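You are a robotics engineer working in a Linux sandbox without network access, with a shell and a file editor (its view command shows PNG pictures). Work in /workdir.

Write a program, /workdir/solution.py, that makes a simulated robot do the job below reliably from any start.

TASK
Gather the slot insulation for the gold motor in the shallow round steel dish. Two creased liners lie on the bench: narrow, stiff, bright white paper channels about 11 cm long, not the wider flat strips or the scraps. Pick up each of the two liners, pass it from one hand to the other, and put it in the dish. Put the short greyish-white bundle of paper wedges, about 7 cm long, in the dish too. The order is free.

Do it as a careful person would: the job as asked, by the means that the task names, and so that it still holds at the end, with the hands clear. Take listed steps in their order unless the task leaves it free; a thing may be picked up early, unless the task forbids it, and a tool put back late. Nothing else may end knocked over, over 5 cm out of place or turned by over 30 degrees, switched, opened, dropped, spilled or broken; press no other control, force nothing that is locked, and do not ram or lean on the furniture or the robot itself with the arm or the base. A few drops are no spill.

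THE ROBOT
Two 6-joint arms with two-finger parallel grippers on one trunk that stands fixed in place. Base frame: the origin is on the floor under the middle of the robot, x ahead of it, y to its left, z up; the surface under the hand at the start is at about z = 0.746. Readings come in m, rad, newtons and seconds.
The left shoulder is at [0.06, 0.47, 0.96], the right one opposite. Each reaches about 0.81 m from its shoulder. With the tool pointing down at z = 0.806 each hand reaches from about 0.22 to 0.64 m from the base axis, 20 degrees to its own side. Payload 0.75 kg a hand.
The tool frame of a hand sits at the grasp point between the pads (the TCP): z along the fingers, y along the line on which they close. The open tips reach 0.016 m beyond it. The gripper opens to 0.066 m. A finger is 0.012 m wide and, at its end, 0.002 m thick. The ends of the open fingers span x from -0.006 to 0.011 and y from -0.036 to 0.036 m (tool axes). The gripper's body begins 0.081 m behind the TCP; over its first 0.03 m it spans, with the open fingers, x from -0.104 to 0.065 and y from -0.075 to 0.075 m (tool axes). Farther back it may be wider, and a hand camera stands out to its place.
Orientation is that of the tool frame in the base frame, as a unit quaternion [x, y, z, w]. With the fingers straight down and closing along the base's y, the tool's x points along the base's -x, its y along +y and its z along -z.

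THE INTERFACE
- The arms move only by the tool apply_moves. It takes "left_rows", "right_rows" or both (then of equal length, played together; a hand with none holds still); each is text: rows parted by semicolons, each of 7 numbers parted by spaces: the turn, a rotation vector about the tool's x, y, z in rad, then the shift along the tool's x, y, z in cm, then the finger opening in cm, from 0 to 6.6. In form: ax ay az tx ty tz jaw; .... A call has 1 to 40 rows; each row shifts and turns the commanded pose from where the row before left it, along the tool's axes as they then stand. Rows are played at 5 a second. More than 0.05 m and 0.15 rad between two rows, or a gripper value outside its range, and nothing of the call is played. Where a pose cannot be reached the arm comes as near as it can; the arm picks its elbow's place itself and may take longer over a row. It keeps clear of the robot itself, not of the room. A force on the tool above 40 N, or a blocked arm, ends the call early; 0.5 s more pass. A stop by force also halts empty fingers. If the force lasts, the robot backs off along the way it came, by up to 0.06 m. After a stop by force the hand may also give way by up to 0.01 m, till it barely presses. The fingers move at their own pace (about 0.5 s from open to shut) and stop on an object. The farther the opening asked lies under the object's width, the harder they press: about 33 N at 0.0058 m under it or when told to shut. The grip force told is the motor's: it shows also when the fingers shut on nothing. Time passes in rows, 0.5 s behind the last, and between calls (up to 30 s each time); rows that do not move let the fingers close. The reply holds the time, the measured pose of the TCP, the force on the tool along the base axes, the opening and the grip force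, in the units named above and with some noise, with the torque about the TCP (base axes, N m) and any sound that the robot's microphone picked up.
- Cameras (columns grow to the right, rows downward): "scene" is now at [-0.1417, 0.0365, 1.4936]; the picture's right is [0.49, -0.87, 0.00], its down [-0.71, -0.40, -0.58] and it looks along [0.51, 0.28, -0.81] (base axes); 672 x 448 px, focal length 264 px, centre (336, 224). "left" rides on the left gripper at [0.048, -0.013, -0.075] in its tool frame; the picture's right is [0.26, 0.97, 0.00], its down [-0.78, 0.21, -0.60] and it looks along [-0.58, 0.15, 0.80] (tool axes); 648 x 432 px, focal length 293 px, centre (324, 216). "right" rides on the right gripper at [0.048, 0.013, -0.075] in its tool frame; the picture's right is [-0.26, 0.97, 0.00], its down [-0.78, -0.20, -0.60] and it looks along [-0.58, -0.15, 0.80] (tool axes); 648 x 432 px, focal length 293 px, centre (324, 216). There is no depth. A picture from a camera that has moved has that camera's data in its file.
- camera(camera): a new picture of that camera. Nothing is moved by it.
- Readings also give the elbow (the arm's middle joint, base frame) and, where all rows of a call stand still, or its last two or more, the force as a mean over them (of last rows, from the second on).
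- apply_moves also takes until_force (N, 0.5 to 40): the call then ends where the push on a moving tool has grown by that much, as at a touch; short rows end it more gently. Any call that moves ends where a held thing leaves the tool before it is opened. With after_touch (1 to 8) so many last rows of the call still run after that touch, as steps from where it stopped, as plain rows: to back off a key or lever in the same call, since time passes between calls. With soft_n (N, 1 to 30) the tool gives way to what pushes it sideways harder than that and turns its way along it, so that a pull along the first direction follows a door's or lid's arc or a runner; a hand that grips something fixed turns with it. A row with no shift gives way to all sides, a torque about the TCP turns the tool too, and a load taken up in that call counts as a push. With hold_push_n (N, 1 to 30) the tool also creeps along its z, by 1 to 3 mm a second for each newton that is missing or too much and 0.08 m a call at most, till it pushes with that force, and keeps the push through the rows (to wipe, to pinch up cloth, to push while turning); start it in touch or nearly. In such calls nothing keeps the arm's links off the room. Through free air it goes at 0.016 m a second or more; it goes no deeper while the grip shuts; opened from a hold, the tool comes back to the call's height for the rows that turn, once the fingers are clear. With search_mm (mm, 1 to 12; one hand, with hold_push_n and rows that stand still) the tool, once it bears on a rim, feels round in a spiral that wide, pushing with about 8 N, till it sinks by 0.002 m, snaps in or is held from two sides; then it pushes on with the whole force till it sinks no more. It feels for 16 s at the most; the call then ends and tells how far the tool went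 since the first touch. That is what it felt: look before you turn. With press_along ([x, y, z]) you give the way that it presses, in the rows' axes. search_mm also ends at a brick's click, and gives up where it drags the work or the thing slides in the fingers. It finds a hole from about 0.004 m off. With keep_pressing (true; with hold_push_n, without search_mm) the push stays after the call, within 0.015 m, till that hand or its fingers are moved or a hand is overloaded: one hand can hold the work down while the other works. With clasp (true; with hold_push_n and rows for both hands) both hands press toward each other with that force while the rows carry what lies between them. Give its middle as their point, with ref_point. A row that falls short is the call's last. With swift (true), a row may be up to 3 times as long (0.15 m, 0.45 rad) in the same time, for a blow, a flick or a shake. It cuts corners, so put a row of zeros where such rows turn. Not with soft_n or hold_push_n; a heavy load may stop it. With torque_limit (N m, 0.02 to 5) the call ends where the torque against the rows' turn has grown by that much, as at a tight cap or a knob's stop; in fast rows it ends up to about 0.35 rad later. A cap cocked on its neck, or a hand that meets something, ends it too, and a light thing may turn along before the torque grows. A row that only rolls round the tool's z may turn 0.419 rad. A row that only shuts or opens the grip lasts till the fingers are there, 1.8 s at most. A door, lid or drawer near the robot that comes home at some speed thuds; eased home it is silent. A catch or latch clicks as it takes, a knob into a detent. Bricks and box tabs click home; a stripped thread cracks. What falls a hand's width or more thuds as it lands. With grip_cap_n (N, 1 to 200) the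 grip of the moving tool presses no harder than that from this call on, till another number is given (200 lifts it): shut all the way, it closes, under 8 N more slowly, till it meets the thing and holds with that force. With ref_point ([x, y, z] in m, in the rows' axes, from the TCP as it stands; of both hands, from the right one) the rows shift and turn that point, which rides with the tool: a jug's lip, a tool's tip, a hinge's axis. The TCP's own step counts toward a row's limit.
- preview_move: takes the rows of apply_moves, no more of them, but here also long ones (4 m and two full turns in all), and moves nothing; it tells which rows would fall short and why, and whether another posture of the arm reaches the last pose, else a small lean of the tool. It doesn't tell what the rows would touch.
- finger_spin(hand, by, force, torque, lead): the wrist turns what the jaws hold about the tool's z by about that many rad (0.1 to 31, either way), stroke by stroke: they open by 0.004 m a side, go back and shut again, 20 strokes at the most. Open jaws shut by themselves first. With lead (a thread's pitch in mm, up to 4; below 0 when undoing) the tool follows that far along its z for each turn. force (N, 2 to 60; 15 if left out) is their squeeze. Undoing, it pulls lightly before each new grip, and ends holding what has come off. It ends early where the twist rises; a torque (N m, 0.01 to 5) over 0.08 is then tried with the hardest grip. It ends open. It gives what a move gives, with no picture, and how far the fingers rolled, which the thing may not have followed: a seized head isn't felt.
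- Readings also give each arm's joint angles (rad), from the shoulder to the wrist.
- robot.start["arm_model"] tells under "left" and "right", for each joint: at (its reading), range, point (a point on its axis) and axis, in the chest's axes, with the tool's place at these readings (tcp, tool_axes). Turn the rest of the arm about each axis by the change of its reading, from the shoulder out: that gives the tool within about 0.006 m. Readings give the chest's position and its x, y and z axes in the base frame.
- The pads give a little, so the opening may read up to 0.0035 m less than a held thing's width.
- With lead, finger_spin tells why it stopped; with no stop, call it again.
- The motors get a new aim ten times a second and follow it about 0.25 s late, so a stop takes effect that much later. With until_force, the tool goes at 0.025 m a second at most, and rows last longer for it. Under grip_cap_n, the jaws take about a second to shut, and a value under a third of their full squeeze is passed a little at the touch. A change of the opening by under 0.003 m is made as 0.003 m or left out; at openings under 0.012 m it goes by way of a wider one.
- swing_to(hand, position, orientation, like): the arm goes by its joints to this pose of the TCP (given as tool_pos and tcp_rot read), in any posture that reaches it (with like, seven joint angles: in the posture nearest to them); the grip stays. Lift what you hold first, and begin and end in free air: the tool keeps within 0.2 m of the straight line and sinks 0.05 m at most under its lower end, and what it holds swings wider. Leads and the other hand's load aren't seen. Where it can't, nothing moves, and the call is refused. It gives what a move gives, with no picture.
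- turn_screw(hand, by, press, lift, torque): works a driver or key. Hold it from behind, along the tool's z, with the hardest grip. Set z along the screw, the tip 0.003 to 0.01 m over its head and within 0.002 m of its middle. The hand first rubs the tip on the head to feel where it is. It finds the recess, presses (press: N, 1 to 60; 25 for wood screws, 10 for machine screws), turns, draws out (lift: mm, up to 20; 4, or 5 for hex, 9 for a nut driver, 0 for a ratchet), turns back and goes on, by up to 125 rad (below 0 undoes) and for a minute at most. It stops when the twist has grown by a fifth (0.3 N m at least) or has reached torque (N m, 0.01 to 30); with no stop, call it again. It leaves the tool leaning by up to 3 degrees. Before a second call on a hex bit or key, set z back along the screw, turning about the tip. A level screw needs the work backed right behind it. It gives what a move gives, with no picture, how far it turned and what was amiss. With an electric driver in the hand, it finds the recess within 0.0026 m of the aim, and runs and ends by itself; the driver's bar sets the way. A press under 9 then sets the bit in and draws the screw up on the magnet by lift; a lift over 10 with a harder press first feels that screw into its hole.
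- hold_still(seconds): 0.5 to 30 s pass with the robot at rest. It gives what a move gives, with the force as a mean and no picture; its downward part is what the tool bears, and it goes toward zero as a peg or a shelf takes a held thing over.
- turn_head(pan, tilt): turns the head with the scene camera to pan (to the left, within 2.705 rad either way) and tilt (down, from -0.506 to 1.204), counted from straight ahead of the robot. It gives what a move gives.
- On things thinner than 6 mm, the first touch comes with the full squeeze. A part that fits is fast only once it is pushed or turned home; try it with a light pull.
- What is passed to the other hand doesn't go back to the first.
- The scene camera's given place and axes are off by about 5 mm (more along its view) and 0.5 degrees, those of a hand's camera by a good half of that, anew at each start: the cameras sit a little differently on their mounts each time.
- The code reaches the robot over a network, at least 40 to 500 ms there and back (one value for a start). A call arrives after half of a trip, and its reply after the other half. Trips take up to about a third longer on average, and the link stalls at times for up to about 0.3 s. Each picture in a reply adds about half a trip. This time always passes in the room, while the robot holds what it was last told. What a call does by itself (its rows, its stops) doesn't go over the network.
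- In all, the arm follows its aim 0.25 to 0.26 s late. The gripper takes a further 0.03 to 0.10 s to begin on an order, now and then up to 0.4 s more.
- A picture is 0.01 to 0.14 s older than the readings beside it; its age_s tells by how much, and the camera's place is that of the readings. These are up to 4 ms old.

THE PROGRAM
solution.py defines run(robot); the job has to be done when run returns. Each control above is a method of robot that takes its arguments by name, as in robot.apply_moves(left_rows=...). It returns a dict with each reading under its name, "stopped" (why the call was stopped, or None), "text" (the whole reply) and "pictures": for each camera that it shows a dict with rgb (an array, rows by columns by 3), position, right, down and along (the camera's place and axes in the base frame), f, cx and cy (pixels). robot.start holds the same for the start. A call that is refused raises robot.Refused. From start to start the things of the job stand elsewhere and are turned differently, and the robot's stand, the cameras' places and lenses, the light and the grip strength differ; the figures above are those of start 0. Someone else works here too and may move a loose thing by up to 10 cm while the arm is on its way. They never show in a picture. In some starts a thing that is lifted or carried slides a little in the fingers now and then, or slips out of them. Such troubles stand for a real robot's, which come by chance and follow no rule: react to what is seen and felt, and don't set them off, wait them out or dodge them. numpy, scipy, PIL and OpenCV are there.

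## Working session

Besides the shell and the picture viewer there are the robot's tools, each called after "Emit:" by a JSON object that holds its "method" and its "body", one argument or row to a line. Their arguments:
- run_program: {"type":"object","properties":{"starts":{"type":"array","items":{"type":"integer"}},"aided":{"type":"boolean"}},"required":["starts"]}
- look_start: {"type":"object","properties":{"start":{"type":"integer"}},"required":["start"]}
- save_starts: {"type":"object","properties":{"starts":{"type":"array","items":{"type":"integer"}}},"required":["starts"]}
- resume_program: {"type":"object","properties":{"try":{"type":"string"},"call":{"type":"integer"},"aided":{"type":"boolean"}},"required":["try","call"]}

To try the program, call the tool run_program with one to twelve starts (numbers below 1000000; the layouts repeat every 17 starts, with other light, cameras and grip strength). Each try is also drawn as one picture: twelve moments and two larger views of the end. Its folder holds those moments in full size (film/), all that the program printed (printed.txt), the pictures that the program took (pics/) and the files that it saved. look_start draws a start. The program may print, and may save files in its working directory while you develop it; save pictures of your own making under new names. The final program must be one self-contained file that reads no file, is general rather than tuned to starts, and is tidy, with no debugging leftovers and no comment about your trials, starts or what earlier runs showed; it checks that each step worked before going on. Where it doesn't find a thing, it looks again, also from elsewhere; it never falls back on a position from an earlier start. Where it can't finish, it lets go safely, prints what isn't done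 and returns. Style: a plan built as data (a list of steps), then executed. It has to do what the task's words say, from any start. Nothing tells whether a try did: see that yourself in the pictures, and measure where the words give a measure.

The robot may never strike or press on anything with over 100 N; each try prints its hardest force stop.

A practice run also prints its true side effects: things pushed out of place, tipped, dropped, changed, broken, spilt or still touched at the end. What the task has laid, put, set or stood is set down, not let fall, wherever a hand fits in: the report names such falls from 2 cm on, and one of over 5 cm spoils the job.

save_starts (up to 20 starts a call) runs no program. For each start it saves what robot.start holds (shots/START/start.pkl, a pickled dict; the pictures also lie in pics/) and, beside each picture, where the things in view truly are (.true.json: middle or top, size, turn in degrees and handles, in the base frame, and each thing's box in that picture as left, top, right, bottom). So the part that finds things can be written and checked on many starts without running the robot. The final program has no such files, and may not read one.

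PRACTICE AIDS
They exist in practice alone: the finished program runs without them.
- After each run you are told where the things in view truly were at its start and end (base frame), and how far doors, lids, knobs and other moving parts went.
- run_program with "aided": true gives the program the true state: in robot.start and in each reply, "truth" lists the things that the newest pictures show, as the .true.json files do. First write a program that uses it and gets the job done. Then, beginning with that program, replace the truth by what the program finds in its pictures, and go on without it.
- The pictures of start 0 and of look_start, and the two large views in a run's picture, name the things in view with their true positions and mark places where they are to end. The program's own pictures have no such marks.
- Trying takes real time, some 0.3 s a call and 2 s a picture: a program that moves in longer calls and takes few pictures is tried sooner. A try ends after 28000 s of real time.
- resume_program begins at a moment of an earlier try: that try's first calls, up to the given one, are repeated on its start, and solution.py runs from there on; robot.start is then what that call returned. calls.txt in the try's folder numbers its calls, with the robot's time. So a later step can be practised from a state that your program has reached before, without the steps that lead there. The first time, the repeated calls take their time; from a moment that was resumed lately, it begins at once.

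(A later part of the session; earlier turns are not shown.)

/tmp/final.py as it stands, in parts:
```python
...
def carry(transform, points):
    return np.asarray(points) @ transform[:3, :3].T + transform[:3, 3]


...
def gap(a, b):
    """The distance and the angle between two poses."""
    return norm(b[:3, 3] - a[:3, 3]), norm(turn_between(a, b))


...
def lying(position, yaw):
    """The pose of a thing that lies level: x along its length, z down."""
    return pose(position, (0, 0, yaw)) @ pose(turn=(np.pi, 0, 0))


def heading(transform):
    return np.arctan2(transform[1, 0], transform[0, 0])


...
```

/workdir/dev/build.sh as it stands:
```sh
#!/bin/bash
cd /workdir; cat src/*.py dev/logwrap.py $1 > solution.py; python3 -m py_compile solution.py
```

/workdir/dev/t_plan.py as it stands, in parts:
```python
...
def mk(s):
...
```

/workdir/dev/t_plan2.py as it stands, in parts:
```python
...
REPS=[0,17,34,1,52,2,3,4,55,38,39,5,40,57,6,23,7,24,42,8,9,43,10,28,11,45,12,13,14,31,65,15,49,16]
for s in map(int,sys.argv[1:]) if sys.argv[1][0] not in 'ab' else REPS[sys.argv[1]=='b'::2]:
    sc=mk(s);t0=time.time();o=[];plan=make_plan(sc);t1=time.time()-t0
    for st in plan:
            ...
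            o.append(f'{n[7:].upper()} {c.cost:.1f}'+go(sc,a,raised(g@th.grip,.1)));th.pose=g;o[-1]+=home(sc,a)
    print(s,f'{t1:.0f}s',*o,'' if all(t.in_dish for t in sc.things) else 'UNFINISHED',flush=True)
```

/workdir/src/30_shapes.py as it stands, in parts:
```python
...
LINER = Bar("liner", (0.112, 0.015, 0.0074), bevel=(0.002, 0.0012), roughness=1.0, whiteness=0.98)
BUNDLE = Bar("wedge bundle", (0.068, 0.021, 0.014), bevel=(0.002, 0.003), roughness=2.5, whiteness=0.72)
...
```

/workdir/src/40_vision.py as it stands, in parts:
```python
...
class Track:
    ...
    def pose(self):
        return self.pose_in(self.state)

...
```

```bash
cd /workdir && python - <<'E'
s=open('dev/t_plan2.py').read()
s=s.replace("for s in map(int,sys.argv[1:]) if sys.argv[1][0] not in 'ab' else REPS[sys.argv[1]=='b'::2]:\n    sc=mk(s);","""REPS+=[204,272,223,258,209,296,211,213,214,215]
def benchframe(sc):
    b=sc.things[2].pose[:3,3];d=sc.can-b;return pose(b,(0,0,np.arctan2(d[1],d[0])))
ALL=[mk(s) for s in REPS];REPS=[s for s,sc in zip(REPS,ALL) if all(t.found for t in sc.things)];ALL=[mk(s) for s in REPS]
REL=[[carry(inv(benchframe(sc)),p[:3,3]) for p in (sc.dish,*sorted((t.pose for t in sc.things[:2]),key=lambda p:gap(p,sc.things[2].pose)[0]))] for sc in ALL]
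def synth(seed):
    r=np.random.default_rng(seed);s=r.choice(REPS);sc=mk(s);B=benchframe(sc)
    while True:
        P=[carry(B,REL[r.integers(len(REL))][k]+(*r.normal(0,.015,2),0)) for k in range(3)]
        L=[lying(p,r.uniform(0,6.3)) for p in P[1:]];pts=[carry(l,LINER.points) for l in L];bp=carry(sc.things[2].pose,BUNDLE.points)
        if cdist(*pts).min()>.03 and min(norm((p-P[0])[:,:2],axis=1).min() for p in pts+[bp])>.1 and min(cdist(p,bp).min() for p in pts)>.04 and min(p[0] for p in P)>.2 and all(min(norm((p-a.chain.shoulder)[:2]) for a in sc.arms)<.74 for p in P): break
    sc.dish=lying(P[0],0)
    for t,l in zip(sc.things,L): t.pose=l
    sc.bench_points=[carry(t.pose,t.shape.points) for t in sc.things]+[sc.dish[:3,3]]
    sc.desc=f'[{s} '+' '.join(f'({p[0]*1e3:.0f},{p[1]*1e3:.0f})' for p in P)+' '+' '.join(f'{np.degrees(heading(l)):.0f}' for l in L)+']'
    return sc
for s in range(int(sys.argv[1]),int(sys.argv[2])) if __name__=='__main__' else ():
    sc=synth(s);""").replace("print(s,f'{t1","print(s,sc.desc,f'{t1")
open('dev/t_mc.py','w').write(s)
E
(timeout 560 python dev/t_mc.py 0 150 > /tmp/mc_a.txt 2>&1 & timeout 560 python dev/t_mc.py 1000 1150 > /tmp/mc_b.txt 2>&1; wait); cat /tmp/mc_[ab].txt | wc -l; grep -h -E "UNFIN|FAIL|INFEAS|Error" /tmp/mc_[ab].txt | cut -c1-260
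```

```text
74
```

```bash
cd /workdir && python - <<'E'
import re
L=open('/tmp/mc_a.txt').read().splitlines()+open('/tmp/mc_b.txt').read().splitlines()
R=[]
for l in L:
    c=[float(x) for x in re.findall(r'(?<![\dh])(\d+\.\d)(?!\d)',l)]
    R.append((max(c),l))
for c,l in sorted(R)[::-1][:14]: print(c,l[:330])
E
```

```text
9.2 18 [296 (661,682) (437,482) (472,685) -134 -130] 16s | L 1.0 0/46/c0 LEDGE 0.8 | R 1.6 0/46/c0 meet 4.1 -28/2 put 1.2 z-4 | L 1.0 0/46/c0 LEDGE 0.8 | R 1.6 0/46/c0 meet 4.1 -28/2 put 1.3 z-4 | L 9.2 -41/9/c0 put 1.1 z-14 
9.1 13 [296 (632,705) (628,449) (453,637) 42 81] 13s | L 1.1 0/46/c0 LEDGE 0.8 | R 1.6 0/46/c0 meet 4.2 -24/2 put 1.0 z-4 | L 1.5 -8/46/c0 LEDGE 0.9 | R 1.6 0/46/c0 meet 4.1 -28/2 put 1.0 z-4 | L 9.1 -41/9/c0 put 1.0 z-14 
9.0 1031 [296 (655,618) (576,400) (443,529) -52 3] 12s | L 0.9 0/46/c0 LEDGE 0.8 | R 1.6 0/46/c0 meet 4.2 -24/2 put 0.9 z-4 | L 1.2 0/46/c0 LEDGE 0.8 | R 1.6 0/46/c0 meet 4.2 -24/2 put 0.9 z-4 | L 9.0 -41/9/c0 put 0.9 z-14 
9.0 1018 [296 (649,592) (458,432) (408,651) 175 -125] 11s | L 0.9 0/46/c0 LEDGE 0.8 | R 1.6 0/46/c0 meet 4.2 -24/2 put 0.8 z-4 | L 1.0 0/46/c0 LEDGE 0.8 | R 1.6 0/46/c0 meet 4.2 -24/2 put 0.8 z-4 | L 9.0 -41/9/c0 put 0.9 z-14 
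8.9 1001 [296 (635,556) (442,439) (405,642) 55 65] 10s | L 1.0 0/46/c0 LEDGE 0.8 | R 1.6 0/46/c0 meet 4.2 -20/1 put 0.6 z-4 | L 1.0 0/46/c0 LEDGE 0.8 | R 1.6 0/46/c0 meet 4.2 -20/1 put 0.6 z-4 | L 8.9 -41/9/c0 put 0.8 z-14 
8.8 20 [296 (550,647) (528,358) (386,648) -109 162] 7s | L 0.9 0/46/c0 LEDGE 0.8 | R 1.6 0/46/c0 meet 4.2 -20/1 put 0.3 z-4 | L 1.2 0/46/c0 LEDGE 0.8 | R 1.6 0/46/c0 meet 4.2 -20/1 put 0.4 z-4 | L 8.8 -41/9/c0 put 0.7 z-14 
8.4 36 [7 (408,-318) (218,-245) (324,-97) 89 51] 7s | L 4.1 -23/38/c0 meet 2.0 -15/0 put 0.2 z-4 | R 8.4 0/39/c12 BENCH 0.9 | L 1.0 -16/38/c0 meet 1.9 -15/0 put 0.2 z-4 | R 3.8 0/0/c6 put 0.1 z-14 
8.2 5 [31 (618,44) (441,-12) (328,121) 18 1] 14s | R 0.8 -16/38/c0 meet 1.3 -41/4 put 3.4 z-4 | L 0.1 0/39/c0 meet 1.0 -46/20 put 8.2 z-17 | R 1.0 16/2/c0 BENCH 1.0 | L 4.2 -36/3/c0 put 2.5 z-22 
7.8 1033 [12 (560,87) (325,5) (455,180) 143 77] 19s | R 1.1 0/39/c0 meet 1.2 -28/2 put 1.3 z-4 | L 0.4 0/39/c0 meet 1.1 -46/20 put 7.8 z-17 | R 0.8 8/1/c0 BENCH 0.9 | L 2.1 -23/2/c0 put 1.1 z-22 
7.6 31 [11 (621,29) (338,50) (511,141) 51 -110] 13s | R 0.7 -8/39/c0 meet 1.1 -41/8 put 4.0 z-4 | L 1.1 -8/39/c0 meet 1.1 -46/20 put 7.4 z-11 | R 7.6 -36/9/c0 put 5.6 z-29 
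7.3 22 [16 (547,130) (288,-75) (361,154) 19 -160] 19s | R 0.7 0/39/c0 meet 1.2 -24/2 put 0.8 z-4 | R 7.3 -36/45/c0 meet 1.7 -24/2 put 0.8 z-4 | R 1.1 16/2/c0 BENCH 0.6 | L 1.6 -23/2/c0 put 0.6 z-14 
6.8 35 [52 (555,89) (364,54) (514,304) 37 -115] 11s | R 0.9 -16/38/c0 meet 1.5 -28/2 put 1.1 z-4 | L 0.4 0/39/c0 meet 1.0 -46/20 put 6.8 z-11 | R 1.7 -23/2/c0 BENCH 0.8 | L 1.8 -23/2/c0 put 0.9 z-22 
6.7 1029 [11 (649,24) (308,-62) (347,106) -63 50] 13s | R 0.4 0/39/c0 meet 1.0 -46/20 put 5.1 z-4 | R 1.3 -23/38/c0 meet 1.2 -46/20 put 6.1 z-11 | R 0.9 16/2/c0 BENCH 0.6 | L 6.7 -36/9/c0 put 4.5 z-25 
6.5 3 [272 (586,750) (519,439) (421,514) -95 41] 10s | L 0.9 0/46/c0 LEDGE 0.8 | R 1.6 0/46/c0 meet 4.2 -24/2 put 0.7 z-4 | L 1.2 0/46/c0 LEDGE 0.8 | R 1.6 0/46/c0 meet 4.2 -24/2 put 0.8 z-4 | L 6.5 -36/9/c0 put 0.7 z-14 
```

```bash
cd /workdir && dev/build.sh && cp -r src bak/src_039
```

```text
(no output)
```

Emit:
{"method": "run_program", "body": {
  "starts": [575800,50416,901182,508245,833660,281161,700501,61234,345678,456001,612345,720720]
}}

```text
start 575800: the program ran to its end; ended at 287 s after 146 calls; force stops 0; side effects: none; picture: runs/039_start575800/film.png
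truly, at the start (base frame, m): creased slot liner middle [0.402, 0.172, 0.759], turned -133.0 degrees; steel parts dish middle [0.571, -0.04, 0.776], turned 60.0 degrees; creased slot liner middle [0.391, -0.024, 0.759], turned -110.0 degrees; short wedge bundle middle [0.423, -0.22, 0.762], turned 84.0 degrees; open varnish can middle [0.555, -0.343, 0.84], turned 104.0 degrees; paper scrap middle [0.593, -0.154, 0.756], turned 84.0 degrees; paper scrap middle [0.591, 0.321, 0.756], turned 84.0 degrees; red wire offcut middle [0.637, -0.211, 0.757], turned 84.0 degrees; paper offcut middle [0.615, -0.128, 0.756], its own corners [[0.602, -0.121, 0.755], [0.602, -0.137, 0.755], [0.628, -0.136, 0.755], [0.627, -0.12, 0.755]], 100% lying open; white wire offcut middle [0.517, -0.46, 0.757], turned 84.0 degrees; flat steel bar middle [0.578, -0.449, 0.761], turned 137.0 degrees
truly, at the end (base frame, m): creased slot liner middle [0.58, -0.05, 0.772], turned -59.0 degrees; steel parts dish middle [0.571, -0.04, 0.776], turned 60.0 degrees; creased slot liner middle [0.561, -0.028, 0.772], turned -61.0 degrees; short wedge bundle middle [0.56, -0.047, 0.784], turned 168.0 degrees; flat liner blank middle [0.399, -0.585, 0.756], its own corners [[0.424, -0.532, 0.755], [0.391, -0.527, 0.755], [0.374, -0.638, 0.755], [0.408, -0.643, 0.755]], 100% lying open; open varnish can middle [0.555, -0.343, 0.84], turned 104.0 degrees; white wire offcut middle [0.517, -0.46, 0.757], turned 84.0 degrees; wooden tamping stick middle [0.511, -0.595, 0.762], turned 68.0 degrees; flat steel bar middle [0.578, -0.449, 0.761], turned 137.0 degrees; flat liner blank middle [0.384, -0.719, 0.756], its own corners [[0.404, -0.664, 0.755], [0.371, -0.662, 0.755], [0.364, -0.774, 0.755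], [0.398, -0.776, 0.755]], 100% lying open
Both liners and the wedge bundle are in the dish.

start 50416: the program ran to its end; ended at 317 s after 150 calls; force stops 0; side effects: none; picture: runs/039_start50416/film.png
truly, at the start (base frame, m): creased slot liner middle [0.498, 0.074, 0.756], turned 101.0 degrees; steel parts dish middle [0.581, -0.058, 0.773], turned 80.0 degrees; creased slot liner middle [0.34, 0.024, 0.756], turned -138.0 degrees; short wedge bundle middle [0.517, -0.197, 0.759], turned 85.0 degrees; open varnish can middle [0.652, -0.317, 0.837], turned 105.0 degrees; paper scrap middle [0.685, -0.127, 0.753], turned 85.0 degrees
truly, at the end (base frame, m): creased slot liner middle [0.576, -0.046, 0.769], turned 123.0 degrees; steel parts dish middle [0.581, -0.058, 0.773], turned 80.0 degrees; creased slot liner middle [0.588, -0.067, 0.769], turned -57.0 degrees; short wedge bundle middle [0.588, -0.052, 0.781], turned 131.0 degrees; flat liner blank middle [0.5, -0.562, 0.753], its own corners [[0.524, -0.509, 0.752], [0.491, -0.504, 0.752], [0.476, -0.615, 0.752], [0.51, -0.62, 0.752]], 100% lying open; flat liner blank middle [0.488, -0.696, 0.753], its own corners [[0.507, -0.641, 0.752], [0.473, -0.64, 0.752], [0.469, -0.752, 0.752], [0.502, -0.753, 0.752]], 100% lying open; wooden tamping stick middle [0.612, -0.57, 0.759], turned 69.0 degrees; white wire offcut middle [0.616, -0.435, 0.754], turned 85.0 degrees; open varnish can middle [0.652, -0.317, 0.837], turned 105.0 degrees
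Both liners and the wedge bundle are in the dish.

start 901182: the program ran to its end; ended at 296 s after 139 calls; force stops 0; side effects: none; picture: runs/039_start901182/film.png
truly, at the start (base frame, m): creased slot liner middle [0.3, 0.048, 0.752], turned 12.0 degrees; steel parts dish middle [0.51, -0.028, 0.769], turned 91.0 degrees; creased slot liner middle [0.279, -0.102, 0.752], turned 163.0 degrees; short wedge bundle middle [0.486, -0.178, 0.755], turned 91.0 degrees; open varnish can middle [0.633, -0.283, 0.833], turned 111.0 degrees; white wire offcut middle [0.61, -0.404, 0.749], turned 91.0 degrees; flat steel bar middle [0.669, -0.386, 0.753], turned 145.0 degrees; flat liner blank middle [0.508, -0.543, 0.749], its own corners [[0.526, -0.487, 0.748], [0.492, -0.486, 0.748], [0.49, -0.598, 0.748], [0.524, -0.599, 0.748]], 100% lying open; paper scrap middle [0.647, -0.091, 0.749], turned 91.0 degrees; red wire offcut middle [0.698, -0.142, 0.75], turned 91.0 degrees; paper offcut middle [0.666, -0.063, 0.748], its own corners [[0.652, -0.057, 0.748], [0.654, -0.072, 0.748], [0.679, -0.069, 0.748], [0.677, -0.053, 0.748]], 100% lying open; wooden tamping stick middle [0.62, -0.538, 0.755], turned 75.0 degrees
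truly, at the end (base frame, m): creased slot liner middle [0.52, -0.036, 0.765], turned 131.0 degrees; steel parts dish middle [0.51, -0.027, 0.769], turned 91.0 degrees; creased slot liner middle [0.504, -0.018, 0.765], turned -51.0 degrees; short wedge bundle middle [0.497, -0.039, 0.776], turned 130.0 degrees; flat liner blank middle [0.508, -0.543, 0.749], its own corners [[0.526, -0.487, 0.748], [0.492, -0.486, 0.748], [0.49, -0.598, 0.748], [0.524, -0.599, 0.748]], 100% lying open; flat liner blank middle [0.51, -0.678, 0.749], its own corners [[0.523, -0.621, 0.748], [0.489, -0.623, 0.748], [0.496, -0.735, 0.748], [0.53, -0.732, 0.748]], 100% lying open; white wire offcut middle [0.61, -0.404, 0.749], turned 91.0 degrees; wooden tamping stick middle [0.62, -0.538, 0.755], turned 75.0 degrees; open varnish can middle [0.633, -0.283, 0.833], turned 111.0 degrees
Both liners and the wedge bundle are in the dish.

start 508245: the program ran to its end; ended at 274 s after 143 calls; force stops 0; side effects: none; picture: runs/039_start508245/film.png
truly, at the start (base frame, m): creased slot liner middle [0.407, 0.206, 0.761], turned -151.0 degrees; steel parts dish middle [0.482, 0.043, 0.779], turned 169.0 degrees; creased slot liner middle [0.335, 0.02, 0.761], turned -174.0 degrees; short wedge bundle middle [0.45, -0.131, 0.765], turned 96.0 degrees; paper scrap middle [0.498, 0.24, 0.759], turned 96.0 degrees; open varnish can middle [0.605, -0.223, 0.843], turned 116.0 degrees; paper scrap middle [0.602, -0.03, 0.758], turned 96.0 degrees; paper offcut middle [0.619, 0.0, 0.758], its own corners [[0.604, 0.004, 0.758], [0.608, -0.011, 0.758], [0.633, -0.005, 0.758], [0.629, 0.01, 0.758]], 100% lying open; red wire offcut middle [0.658, -0.077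, 0.759], turned 96.0 degrees; white wire offcut middle [0.592, -0.345, 0.759], turned 96.0 degrees
truly, at the end (base frame, m): creased slot liner middle [0.485, 0.043, 0.781], turned -43.0 degrees; steel parts dish middle [0.482, 0.043, 0.779], turned 169.0 degrees; creased slot liner middle [0.492, 0.051, 0.775], turned 50.0 degrees; short wedge bundle middle [0.47, 0.033, 0.789], turned 136.0 degrees; flat liner blank middle [0.502, -0.492, 0.758], its own corners [[0.516, -0.435, 0.758], [0.482, -0.437, 0.758], [0.489, -0.549, 0.758], [0.523, -0.547, 0.758]], 100% lying open; flat liner blank middle [0.515, -0.627, 0.758], its own corners [[0.524, -0.569, 0.758], [0.49, -0.574, 0.758], [0.507, -0.684, 0.758], [0.541, -0.679, 0.758]], 100% lying open; wooden tamping stick middle [0.614, -0.478, 0.765], turned 80.0 degrees; white wire offcut middle [0.592, -0.345, 0.759], turned 96.0 degrees; open varnish can middle [0.605, -0.223, 0.843], turned 116.0 degrees
Both liners and the wedge bundle are in the dish.

start 833660: the program ran to its end; ended at 292 s after 154 calls; force stops 0; side effects: none; picture: runs/039_start833660/film.png
truly, at the start (base frame, m): creased slot liner middle [0.353, 0.166, 0.751], turned 133.0 degrees; steel parts dish middle [0.543, 0.04, 0.768], turned 87.0 degrees; creased slot liner middle [0.256, 0.035, 0.751], turned -124.0 degrees; short wedge bundle middle [0.473, -0.116, 0.754], turned 88.0 degrees; open varnish can middle [0.615, -0.228, 0.832], turned 108.0 degrees; paper scrap middle [0.637, -0.037, 0.748], turned 88.0 degrees; paper offcut middle [0.658, -0.009, 0.747], its own corners [[0.644, -0.002, 0.747], [0.646, -0.018, 0.747], [0.671, -0.016, 0.747], [0.669, 0.0, 0.747]], 100% lying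 open; red wire offcut middle [0.686, -0.09, 0.749], turned 88.0 degrees; white wire offcut middle [0.586, -0.347, 0.748], turned 88.0 degrees; paper scrap middle [0.599, 0.437, 0.748], turned 88.0 degrees; flat steel bar middle [0.646, -0.332, 0.752], turned 142.0 degrees
truly, at the end (base frame, m): creased slot liner middle [0.542, 0.039, 0.77], turned 149.0 degrees; steel parts dish middle [0.543, 0.04, 0.768], turned 87.0 degrees; creased slot liner middle [0.546, 0.046, 0.764], turned 49.0 degrees; short wedge bundle middle [0.538, 0.032, 0.78], turned 141.0 degrees; flat liner blank middle [0.478, -0.481, 0.748], its own corners [[0.499, -0.427, 0.747], [0.465, -0.424, 0.747], [0.457, -0.536, 0.747], [0.491, -0.538, 0.747]], 100% lying open; flat liner blank middle [0.473, -0.616, 0.748], its own corners [[0.489, -0.56, 0.747], [0.455, -0.56, 0.747], [0.457, -0.672, 0.747], [0.491, -0.672, 0.747]], 100% lying open; wooden tamping stick middle [0.59, -0.482, 0.754], turned 73.0 degrees; white wire offcut middle [0.586, -0.347, 0.748], turned 88.0 degrees
Both liners and the wedge bundle are in the dish.

start 281161: the program ran to its end; ended at 276 s after 132 calls; force stops 0; side effects: none; picture: runs/039_start281161/film.png
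truly, at the start (base frame, m): creased slot liner middle [0.391, 0.185, 0.747], turned -120.0 degrees; steel parts dish middle [0.499, 0.003, 0.764], turned -26.0 degrees; creased slot liner middle [0.355, -0.057, 0.747], turned -160.0 degrees; short wedge bundle middle [0.47, -0.162, 0.75], turned 94.0 degrees; open varnish can middle [0.623, -0.257, 0.828], turned 114.0 degrees; paper scrap middle [0.624, -0.065, 0.744], turned 94.0 degrees; paper offcut middle [0.641, -0.035, 0.743], its own corners [[0.627, -0.03, 0.743], [0.631, -0.046, 0.743], [0.656, -0.04, 0.743], [0.652, -0.025, 0.743]], 100% lying open; red wire offcut middle [0.679, -0.113, 0.745], turned 94.0 degrees
truly, at the end (base frame, m): creased slot liner middle [0.509, -0.005, 0.76], turned -49.0 degrees; steel parts dish middle [0.499, 0.003, 0.764], turned -26.0 degrees; creased slot liner middle [0.5, 0.001, 0.766], turned 40.0 degrees; short wedge bundle middle [0.492, -0.001, 0.775], turned 143.0 degrees; flat liner blank middle [0.515, -0.524, 0.743], its own corners [[0.529, -0.468, 0.743], [0.496, -0.469, 0.743], [0.5, -0.581, 0.743], [0.534, -0.58, 0.743]], 100% lying open; flat liner blank middle [0.525, -0.659, 0.743], its own corners [[0.535, -0.601, 0.743], [0.501, -0.606, 0.743], [0.515, -0.717, 0.743], [0.549, -0.712, 0.743]], 100% lying open; wooden tamping stick middle [0.626, -0.513, 0.75], turned 79.0 degrees; white wire offcut middle [0.607, -0.38, 0.744], turned 94.0 degrees
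Both liners and the wedge bundle are in the dish.

start 700501: the program ran to its end; ended at 259 s after 139 calls; force stops 0; side effects: none; picture: runs/039_start700501/film.png
truly, at the start (base frame, m): creased slot liner middle [0.439, 0.219, 0.759], turned 49.0 degrees; steel parts dish middle [0.466, 0.038, 0.776], turned 32.0 degrees; creased slot liner middle [0.297, 0.057, 0.759], turned -148.0 degrees; short wedge bundle middle [0.494, -0.119, 0.762], turned 95.0 degrees; open varnish can middle [0.648, -0.212, 0.841], turned 115.0 degrees; paper scrap middle [0.549, 0.446, 0.757], turned 95.0 degrees; paper scrap middle [0.646, -0.019, 0.756], turned 95.0 degrees; paper offcut middle [0.663, 0.011, 0.756], its own corners [[0.649, 0.016, 0.756], [0.652, 0.0, 0.756], [0.677, 0.006, 0.756], [0.674, 0.022, 0.756]], 100% lying open; red wire offcut middle [0.702, -0.066, 0.757], turned 95.0 degrees; white wire offcut middle [0.635, -0.334, 0.757], turned 95.0 degrees
truly, at the end (base frame, m): creased slot liner middle [0.479, 0.03, 0.772], turned 141.0 degrees; steel parts dish middle [0.466, 0.038, 0.776], turned 32.0 degrees; creased slot liner middle [0.458, 0.042, 0.772], turned -40.0 degrees; short wedge bundle middle [0.461, 0.026, 0.784], turned 140.0 degrees; flat liner blank middle [0.545, -0.48, 0.756], its own corners [[0.558, -0.424, 0.756], [0.525, -0.426, 0.756], [0.531, -0.537, 0.756], [0.565, -0.535, 0.756]], 100% lying open; flat liner blank middle [0.557, -0.615, 0.756], its own corners [[0.566, -0.557, 0.756], [0.532, -0.562, 0.756], [0.549, -0.673, 0.756], [0.582, -0.668, 0.756]], 100% lying open
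Both liners and the wedge bundle are in the dish.

start 61234: the program ran to its end; ended at 280 s after 137 calls; force stops 0; side effects: none; picture: runs/039_start61234/film.png
truly, at the start (base frame, m): creased slot liner middle [0.324, 0.257, 0.747], turned 155.0 degrees; steel parts dish middle [0.49, 0.094, 0.764], turned 98.0 degrees; creased slot liner middle [0.257, -0.018, 0.747], turned -5.0 degrees; short wedge bundle middle [0.392, -0.117, 0.75], turned 93.0 degrees; paper scrap middle [0.459, 0.25, 0.745], turned 93.0 degrees; paper scrap middle [0.472, 0.444, 0.745], turned 93.0 degrees; open varnish can middle [0.542, -0.217, 0.828], turned 113.0 degrees; paper offcut middle [0.567, 0.005, 0.744], its own corners [[0.553, 0.01, 0.744], [0.556, -0.006, 0.744], [0.581, -0.001, 0.744], [0.578, 0.015, 0.744]], 100% lying open; paper scrap middle [0.549, -0.025, 0.744], turned 93.0 degrees; crumpled paper scrap middle [0.721, 0.177, 0.745], turned 113.0 degrees
truly, at the end (base frame, m): creased slot liner middle [0.494, 0.097, 0.768], turned 143.0 degrees; steel parts dish middle [0.493, 0.094, 0.764], turned 95.0 degrees; creased slot liner middle [0.5, 0.101, 0.76], turned -121.0 degrees; short wedge bundle middle [0.482, 0.078, 0.775], turned 143.0 degrees; flat liner blank middle [0.427, -0.481, 0.744], its own corners [[0.443, -0.425, 0.744], [0.409, -0.425, 0.744], [0.411, -0.537, 0.744], [0.445, -0.537, 0.744]], 100% lying open; flat liner blank middle [0.434, -0.616, 0.744], its own corners [[0.445, -0.558, 0.744], [0.411, -0.562, 0.744], [0.422, -0.673, 0.744], [0.456, -0.67, 0.744]], 100% lying open; wooden tamping stick middle [0.539, -0.473, 0.75], turned 77.0 degrees; white wire offcut middle [0.524, -0.339, 0.745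], turned 93.0 degrees; open varnish can middle [0.542, -0.217, 0.828], turned 113.0 degrees; flat steel bar middle [0.582, -0.318, 0.749], turned 147.0 degrees; flux tin lid middle [0.661, -0.575, 0.798], turned -107.0 degrees
Both liners and the wedge bundle are in the dish.

start 345678: the program ran to its end; ended at 278 s after 143 calls; force stops 0; side effects: none; picture: runs/039_start345678/film.png
truly, at the start (base frame, m): creased slot liner middle [0.324, 0.257, 0.754], turned 155.0 degrees; steel parts dish middle [0.49, 0.094, 0.772], turned 98.0 degrees; creased slot liner middle [0.257, -0.017, 0.754], turned -5.0 degrees; short wedge bundle middle [0.392, -0.117, 0.758], turned 93.0 degrees; open varnish can middle [0.542, -0.217, 0.836], turned 113.0 degrees; paper scrap middle [0.549, -0.025, 0.751], turned 93.0 degrees; paper offcut middle [0.567, 0.005, 0.751], its own corners [[0.553, 0.01, 0.751], [0.556, -0.006, 0.751], [0.581, -0.001, 0.751], [0.578, 0.015, 0.751]], 100% lying open; red wire offcut middle [0.602, -0.074, 0.752], turned 93.0 degrees; paper scrap middle [0.458, 0.25, 0.752], turned 93.0 degrees; white wire offcut middle [0.524, -0.338, 0.752], turned 93.0 degrees; flat steel bar middle [0.582, -0.318, 0.756], turned 147.0 degrees
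truly, at the end (base frame, m): creased slot liner middle [0.491, 0.097, 0.775], turned 143.0 degrees; steel parts dish middle [0.49, 0.094, 0.772], turned 98.0 degrees; creased slot liner middle [0.497, 0.102, 0.768], turned -120.0 degrees; short wedge bundle middle [0.481, 0.081, 0.783], turned 141.0 degrees; flat liner blank middle [0.427, -0.481, 0.751], its own corners [[0.443, -0.425, 0.751], [0.409, -0.425, 0.751], [0.411, -0.537, 0.751], [0.445, -0.537, 0.751]], 100% lying open; flat liner blank middle [0.434, -0.616, 0.751], its own corners [[0.445, -0.558, 0.751], [0.411, -0.562, 0.751], [0.422, -0.673, 0.751], [0.456, -0.67, 0.751]], 100% lying open; wooden tamping stick middle [0.539, -0.472, 0.758], turned 77.0 degrees; white wire offcut middle [0.524, -0.338, 0.752], turned 93.0 degrees; open varnish can middle [0.542, -0.217, 0.836], turned 113.0 degrees; flat steel bar middle [0.582, -0.318, 0.756], turned 147.0 degrees; flux tin lid middle [0.661, -0.575, 0.805], turned -107.0 degrees
Both liners and the wedge bundle are in the dish.

start 456001: the program ran to its end; ended at 302 s after 146 calls; force stops 0; side effects: none; picture: runs/039_start456001/film.png
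truly, at the start (base frame, m): creased slot liner middle [0.402, 0.172, 0.755], turned -133.0 degrees; steel parts dish middle [0.571, -0.04, 0.772], turned 60.0 degrees; creased slot liner middle [0.391, -0.024, 0.755], turned -110.0 degrees; short wedge bundle middle [0.423, -0.22, 0.758], turned 84.0 degrees; open varnish can middle [0.555, -0.343, 0.836], turned 104.0 degrees; paper scrap middle [0.593, -0.154, 0.752], turned 84.0 degrees; red wire offcut middle [0.637, -0.211, 0.753], turned 84.0 degrees; paper offcut middle [0.615, -0.128, 0.752], its own corners [[0.602, -0.12, 0.751], [0.602, -0.136, 0.751], [0.628, -0.136, 0.751], [0.627, -0.12, 0.751]], 100% lying open; paper scrap middle [0.591, 0.321, 0.752], turned 84.0 degrees; white wire offcut middle [0.517, -0.46, 0.753], turned 84.0 degrees; flat steel bar middle [0.578, -0.449, 0.757], turned 137.0 degrees
truly, at the end (base frame, m): creased slot liner middle [0.579, -0.049, 0.768], turned -60.0 degrees; steel parts dish middle [0.571, -0.04, 0.772], turned 60.0 degrees; creased slot liner middle [0.566, -0.029, 0.768], turned -61.0 degrees; short wedge bundle middle [0.561, -0.051, 0.78], turned 129.0 degrees; flat liner blank middle [0.399, -0.585, 0.752], its own corners [[0.424, -0.532, 0.751], [0.391, -0.527, 0.751], [0.374, -0.638, 0.751], [0.408, -0.643, 0.751]], 100% lying open; open varnish can middle [0.555, -0.343, 0.836], turned 104.0 degrees; white wire offcut middle [0.517, -0.46, 0.753], turned 84.0 degrees; wooden tamping stick middle [0.511, -0.595, 0.758], turned 68.0 degrees; flat steel bar middle [0.578, -0.449, 0.757], turned 137.0 degrees; flat liner blank middle [0.384, -0.719, 0.752], its own corners [[0.405, -0.664, 0.751], [0.371, -0.662, 0.751], [0.364, -0.774, 0.751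], [0.398, -0.776, 0.751]], 100% lying open
Both liners and the wedge bundle are in the dish.

start 612345: the program ran to its end; ended at 285 s after 148 calls; force stops 0; side effects: none; picture: runs/039_start612345/film.png
truly, at the start (base frame, m): creased slot liner middle [0.477, 0.166, 0.749], turned -109.0 degrees; steel parts dish middle [0.573, 0.019, 0.766], turned -137.0 degrees; creased slot liner middle [0.325, 0.091, 0.749], turned 178.0 degrees; short wedge bundle middle [0.419, -0.113, 0.752], turned 50.0 degrees; open varnish can middle [0.46, -0.289, 0.83], turned 70.0 degrees; paper scrap middle [0.597, -0.153, 0.746], turned 50.0 degrees; white wire offcut middle [0.364, -0.365, 0.747], turned 50.0 degrees; red wire offcut middle [0.602, -0.225, 0.747], turned 50.0 degrees; paper offcut middle [0.63, -0.144, 0.746], its own corners [[0.623, -0.13, 0.746], [0.615, -0.144, 0.746], [0.636, -0.157, 0.746], [0.645, -0.144, 0.746]], 100% lying open; flat steel bar middle [0.42, -0.39, 0.751], turned 104.0 degrees; flat liner blank middle [0.196, -0.403, 0.746], its own corners [[0.246, -0.373, 0.746], [0.221, -0.35, 0.746], [0.146, -0.433, 0.746], [0.171, -0.456, 0.746]], 100% lying open
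truly, at the end (base frame, m): creased slot liner middle [0.571, 0.017, 0.768], turned -50.0 degrees; steel parts dish middle [0.573, 0.019, 0.766], turned -137.0 degrees; creased slot liner middle [0.58, 0.024, 0.762], turned 49.0 degrees; short wedge bundle middle [0.558, 0.005, 0.778], turned 129.0 degrees; spiral notebook middle [0.374, -0.616, 0.804], turned 122.0 degrees; flux tin lid middle [0.303, -0.631, 0.8], turned -150.0 degrees; wooden tamping stick middle [0.283, -0.473, 0.752], turned 34.0 degrees; cotton tape bobbin middle [0.504, -0.479, 0.781], turned 9.0 degrees; open varnish can middle [0.46, -0.289, 0.83], turned 70.0 degrees; flat steel bar middle [0.42, -0.39, 0.751], turned 104.0 degrees; white wire offcut middle [0.364, -0.365, 0.747], turned 50.0 degrees; solder flux tin middle [0.303, -0.631, 0.775], turned -150.0 degrees; polyester film roll middle [0.343, -0.77, 0.875], turned 50.0 degrees; flat liner blank middle [0.196, -0.403, 0.746], its own corners [[0.246, -0.373, 0.746], [0.221, -0.35, 0.746], [0.146, -0.433, 0.746], [0.171, -0.456, 0.746]], 100% lying open; wooden block middle [0.619, -0.516, 0.79], turned 103.0 degrees; binding tape offcut middle [0.557, -0.591, 0.747], its own corners [[0.526, -0.58, 0.746], [0.525, -0.59, 0.746], [0.588, -0.601, 0.746], [0.588, -0.592, 0.746]], 100% lying open
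Both liners and the wedge bundle are in the dish.

start 720720: the program ran to its end; ended at 341 s after 186 calls; force stops 0; side effects: none; picture: runs/039_start720720/film.png
truly, at the start (base frame, m): creased slot liner middle [0.398, 0.119, 0.76], turned -64.0 degrees; steel parts dish middle [0.57, 0.082, 0.777], turned -92.0 degrees; creased slot liner middle [0.343, -0.042, 0.76], turned -137.0 degrees; short wedge bundle middle [0.555, -0.12, 0.763], turned 95.0 degrees
truly, at the end (base frame, m): creased slot liner middle [0.565, 0.071, 0.773], turned -123.0 degrees; steel parts dish middle [0.57, 0.082, 0.777], turned -92.0 degrees; creased slot liner middle [0.58, 0.094, 0.773], turned -121.0 degrees; short wedge bundle middle [0.563, 0.091, 0.784], turned 179.0 degrees; flat liner blank middle [0.602, -0.483, 0.757], its own corners [[0.616, -0.426, 0.756], [0.582, -0.428, 0.756], [0.587, -0.54, 0.756], [0.621, -0.538, 0.756]], 100% lying open
Both liners and the wedge bundle are in the dish.
```

```bash
cd /workdir && cat dev/final.sh && bash dev/final.sh; wc -l solution.py; grep -n "note(\|#DEV\|logwrap" solution.py | head; awk 'length>120' solution.py | wc -l; python -m py_compile solution.py && echo ok
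```

```text
#!/bin/bash
cd /workdir; cat src/*.py | grep -v '#DEV' | python3 -c "import sys; print(sys.stdin.read().rstrip())" > solution.py; python3 -m py_compile solution.py
1639 solution.py
0
ok
```

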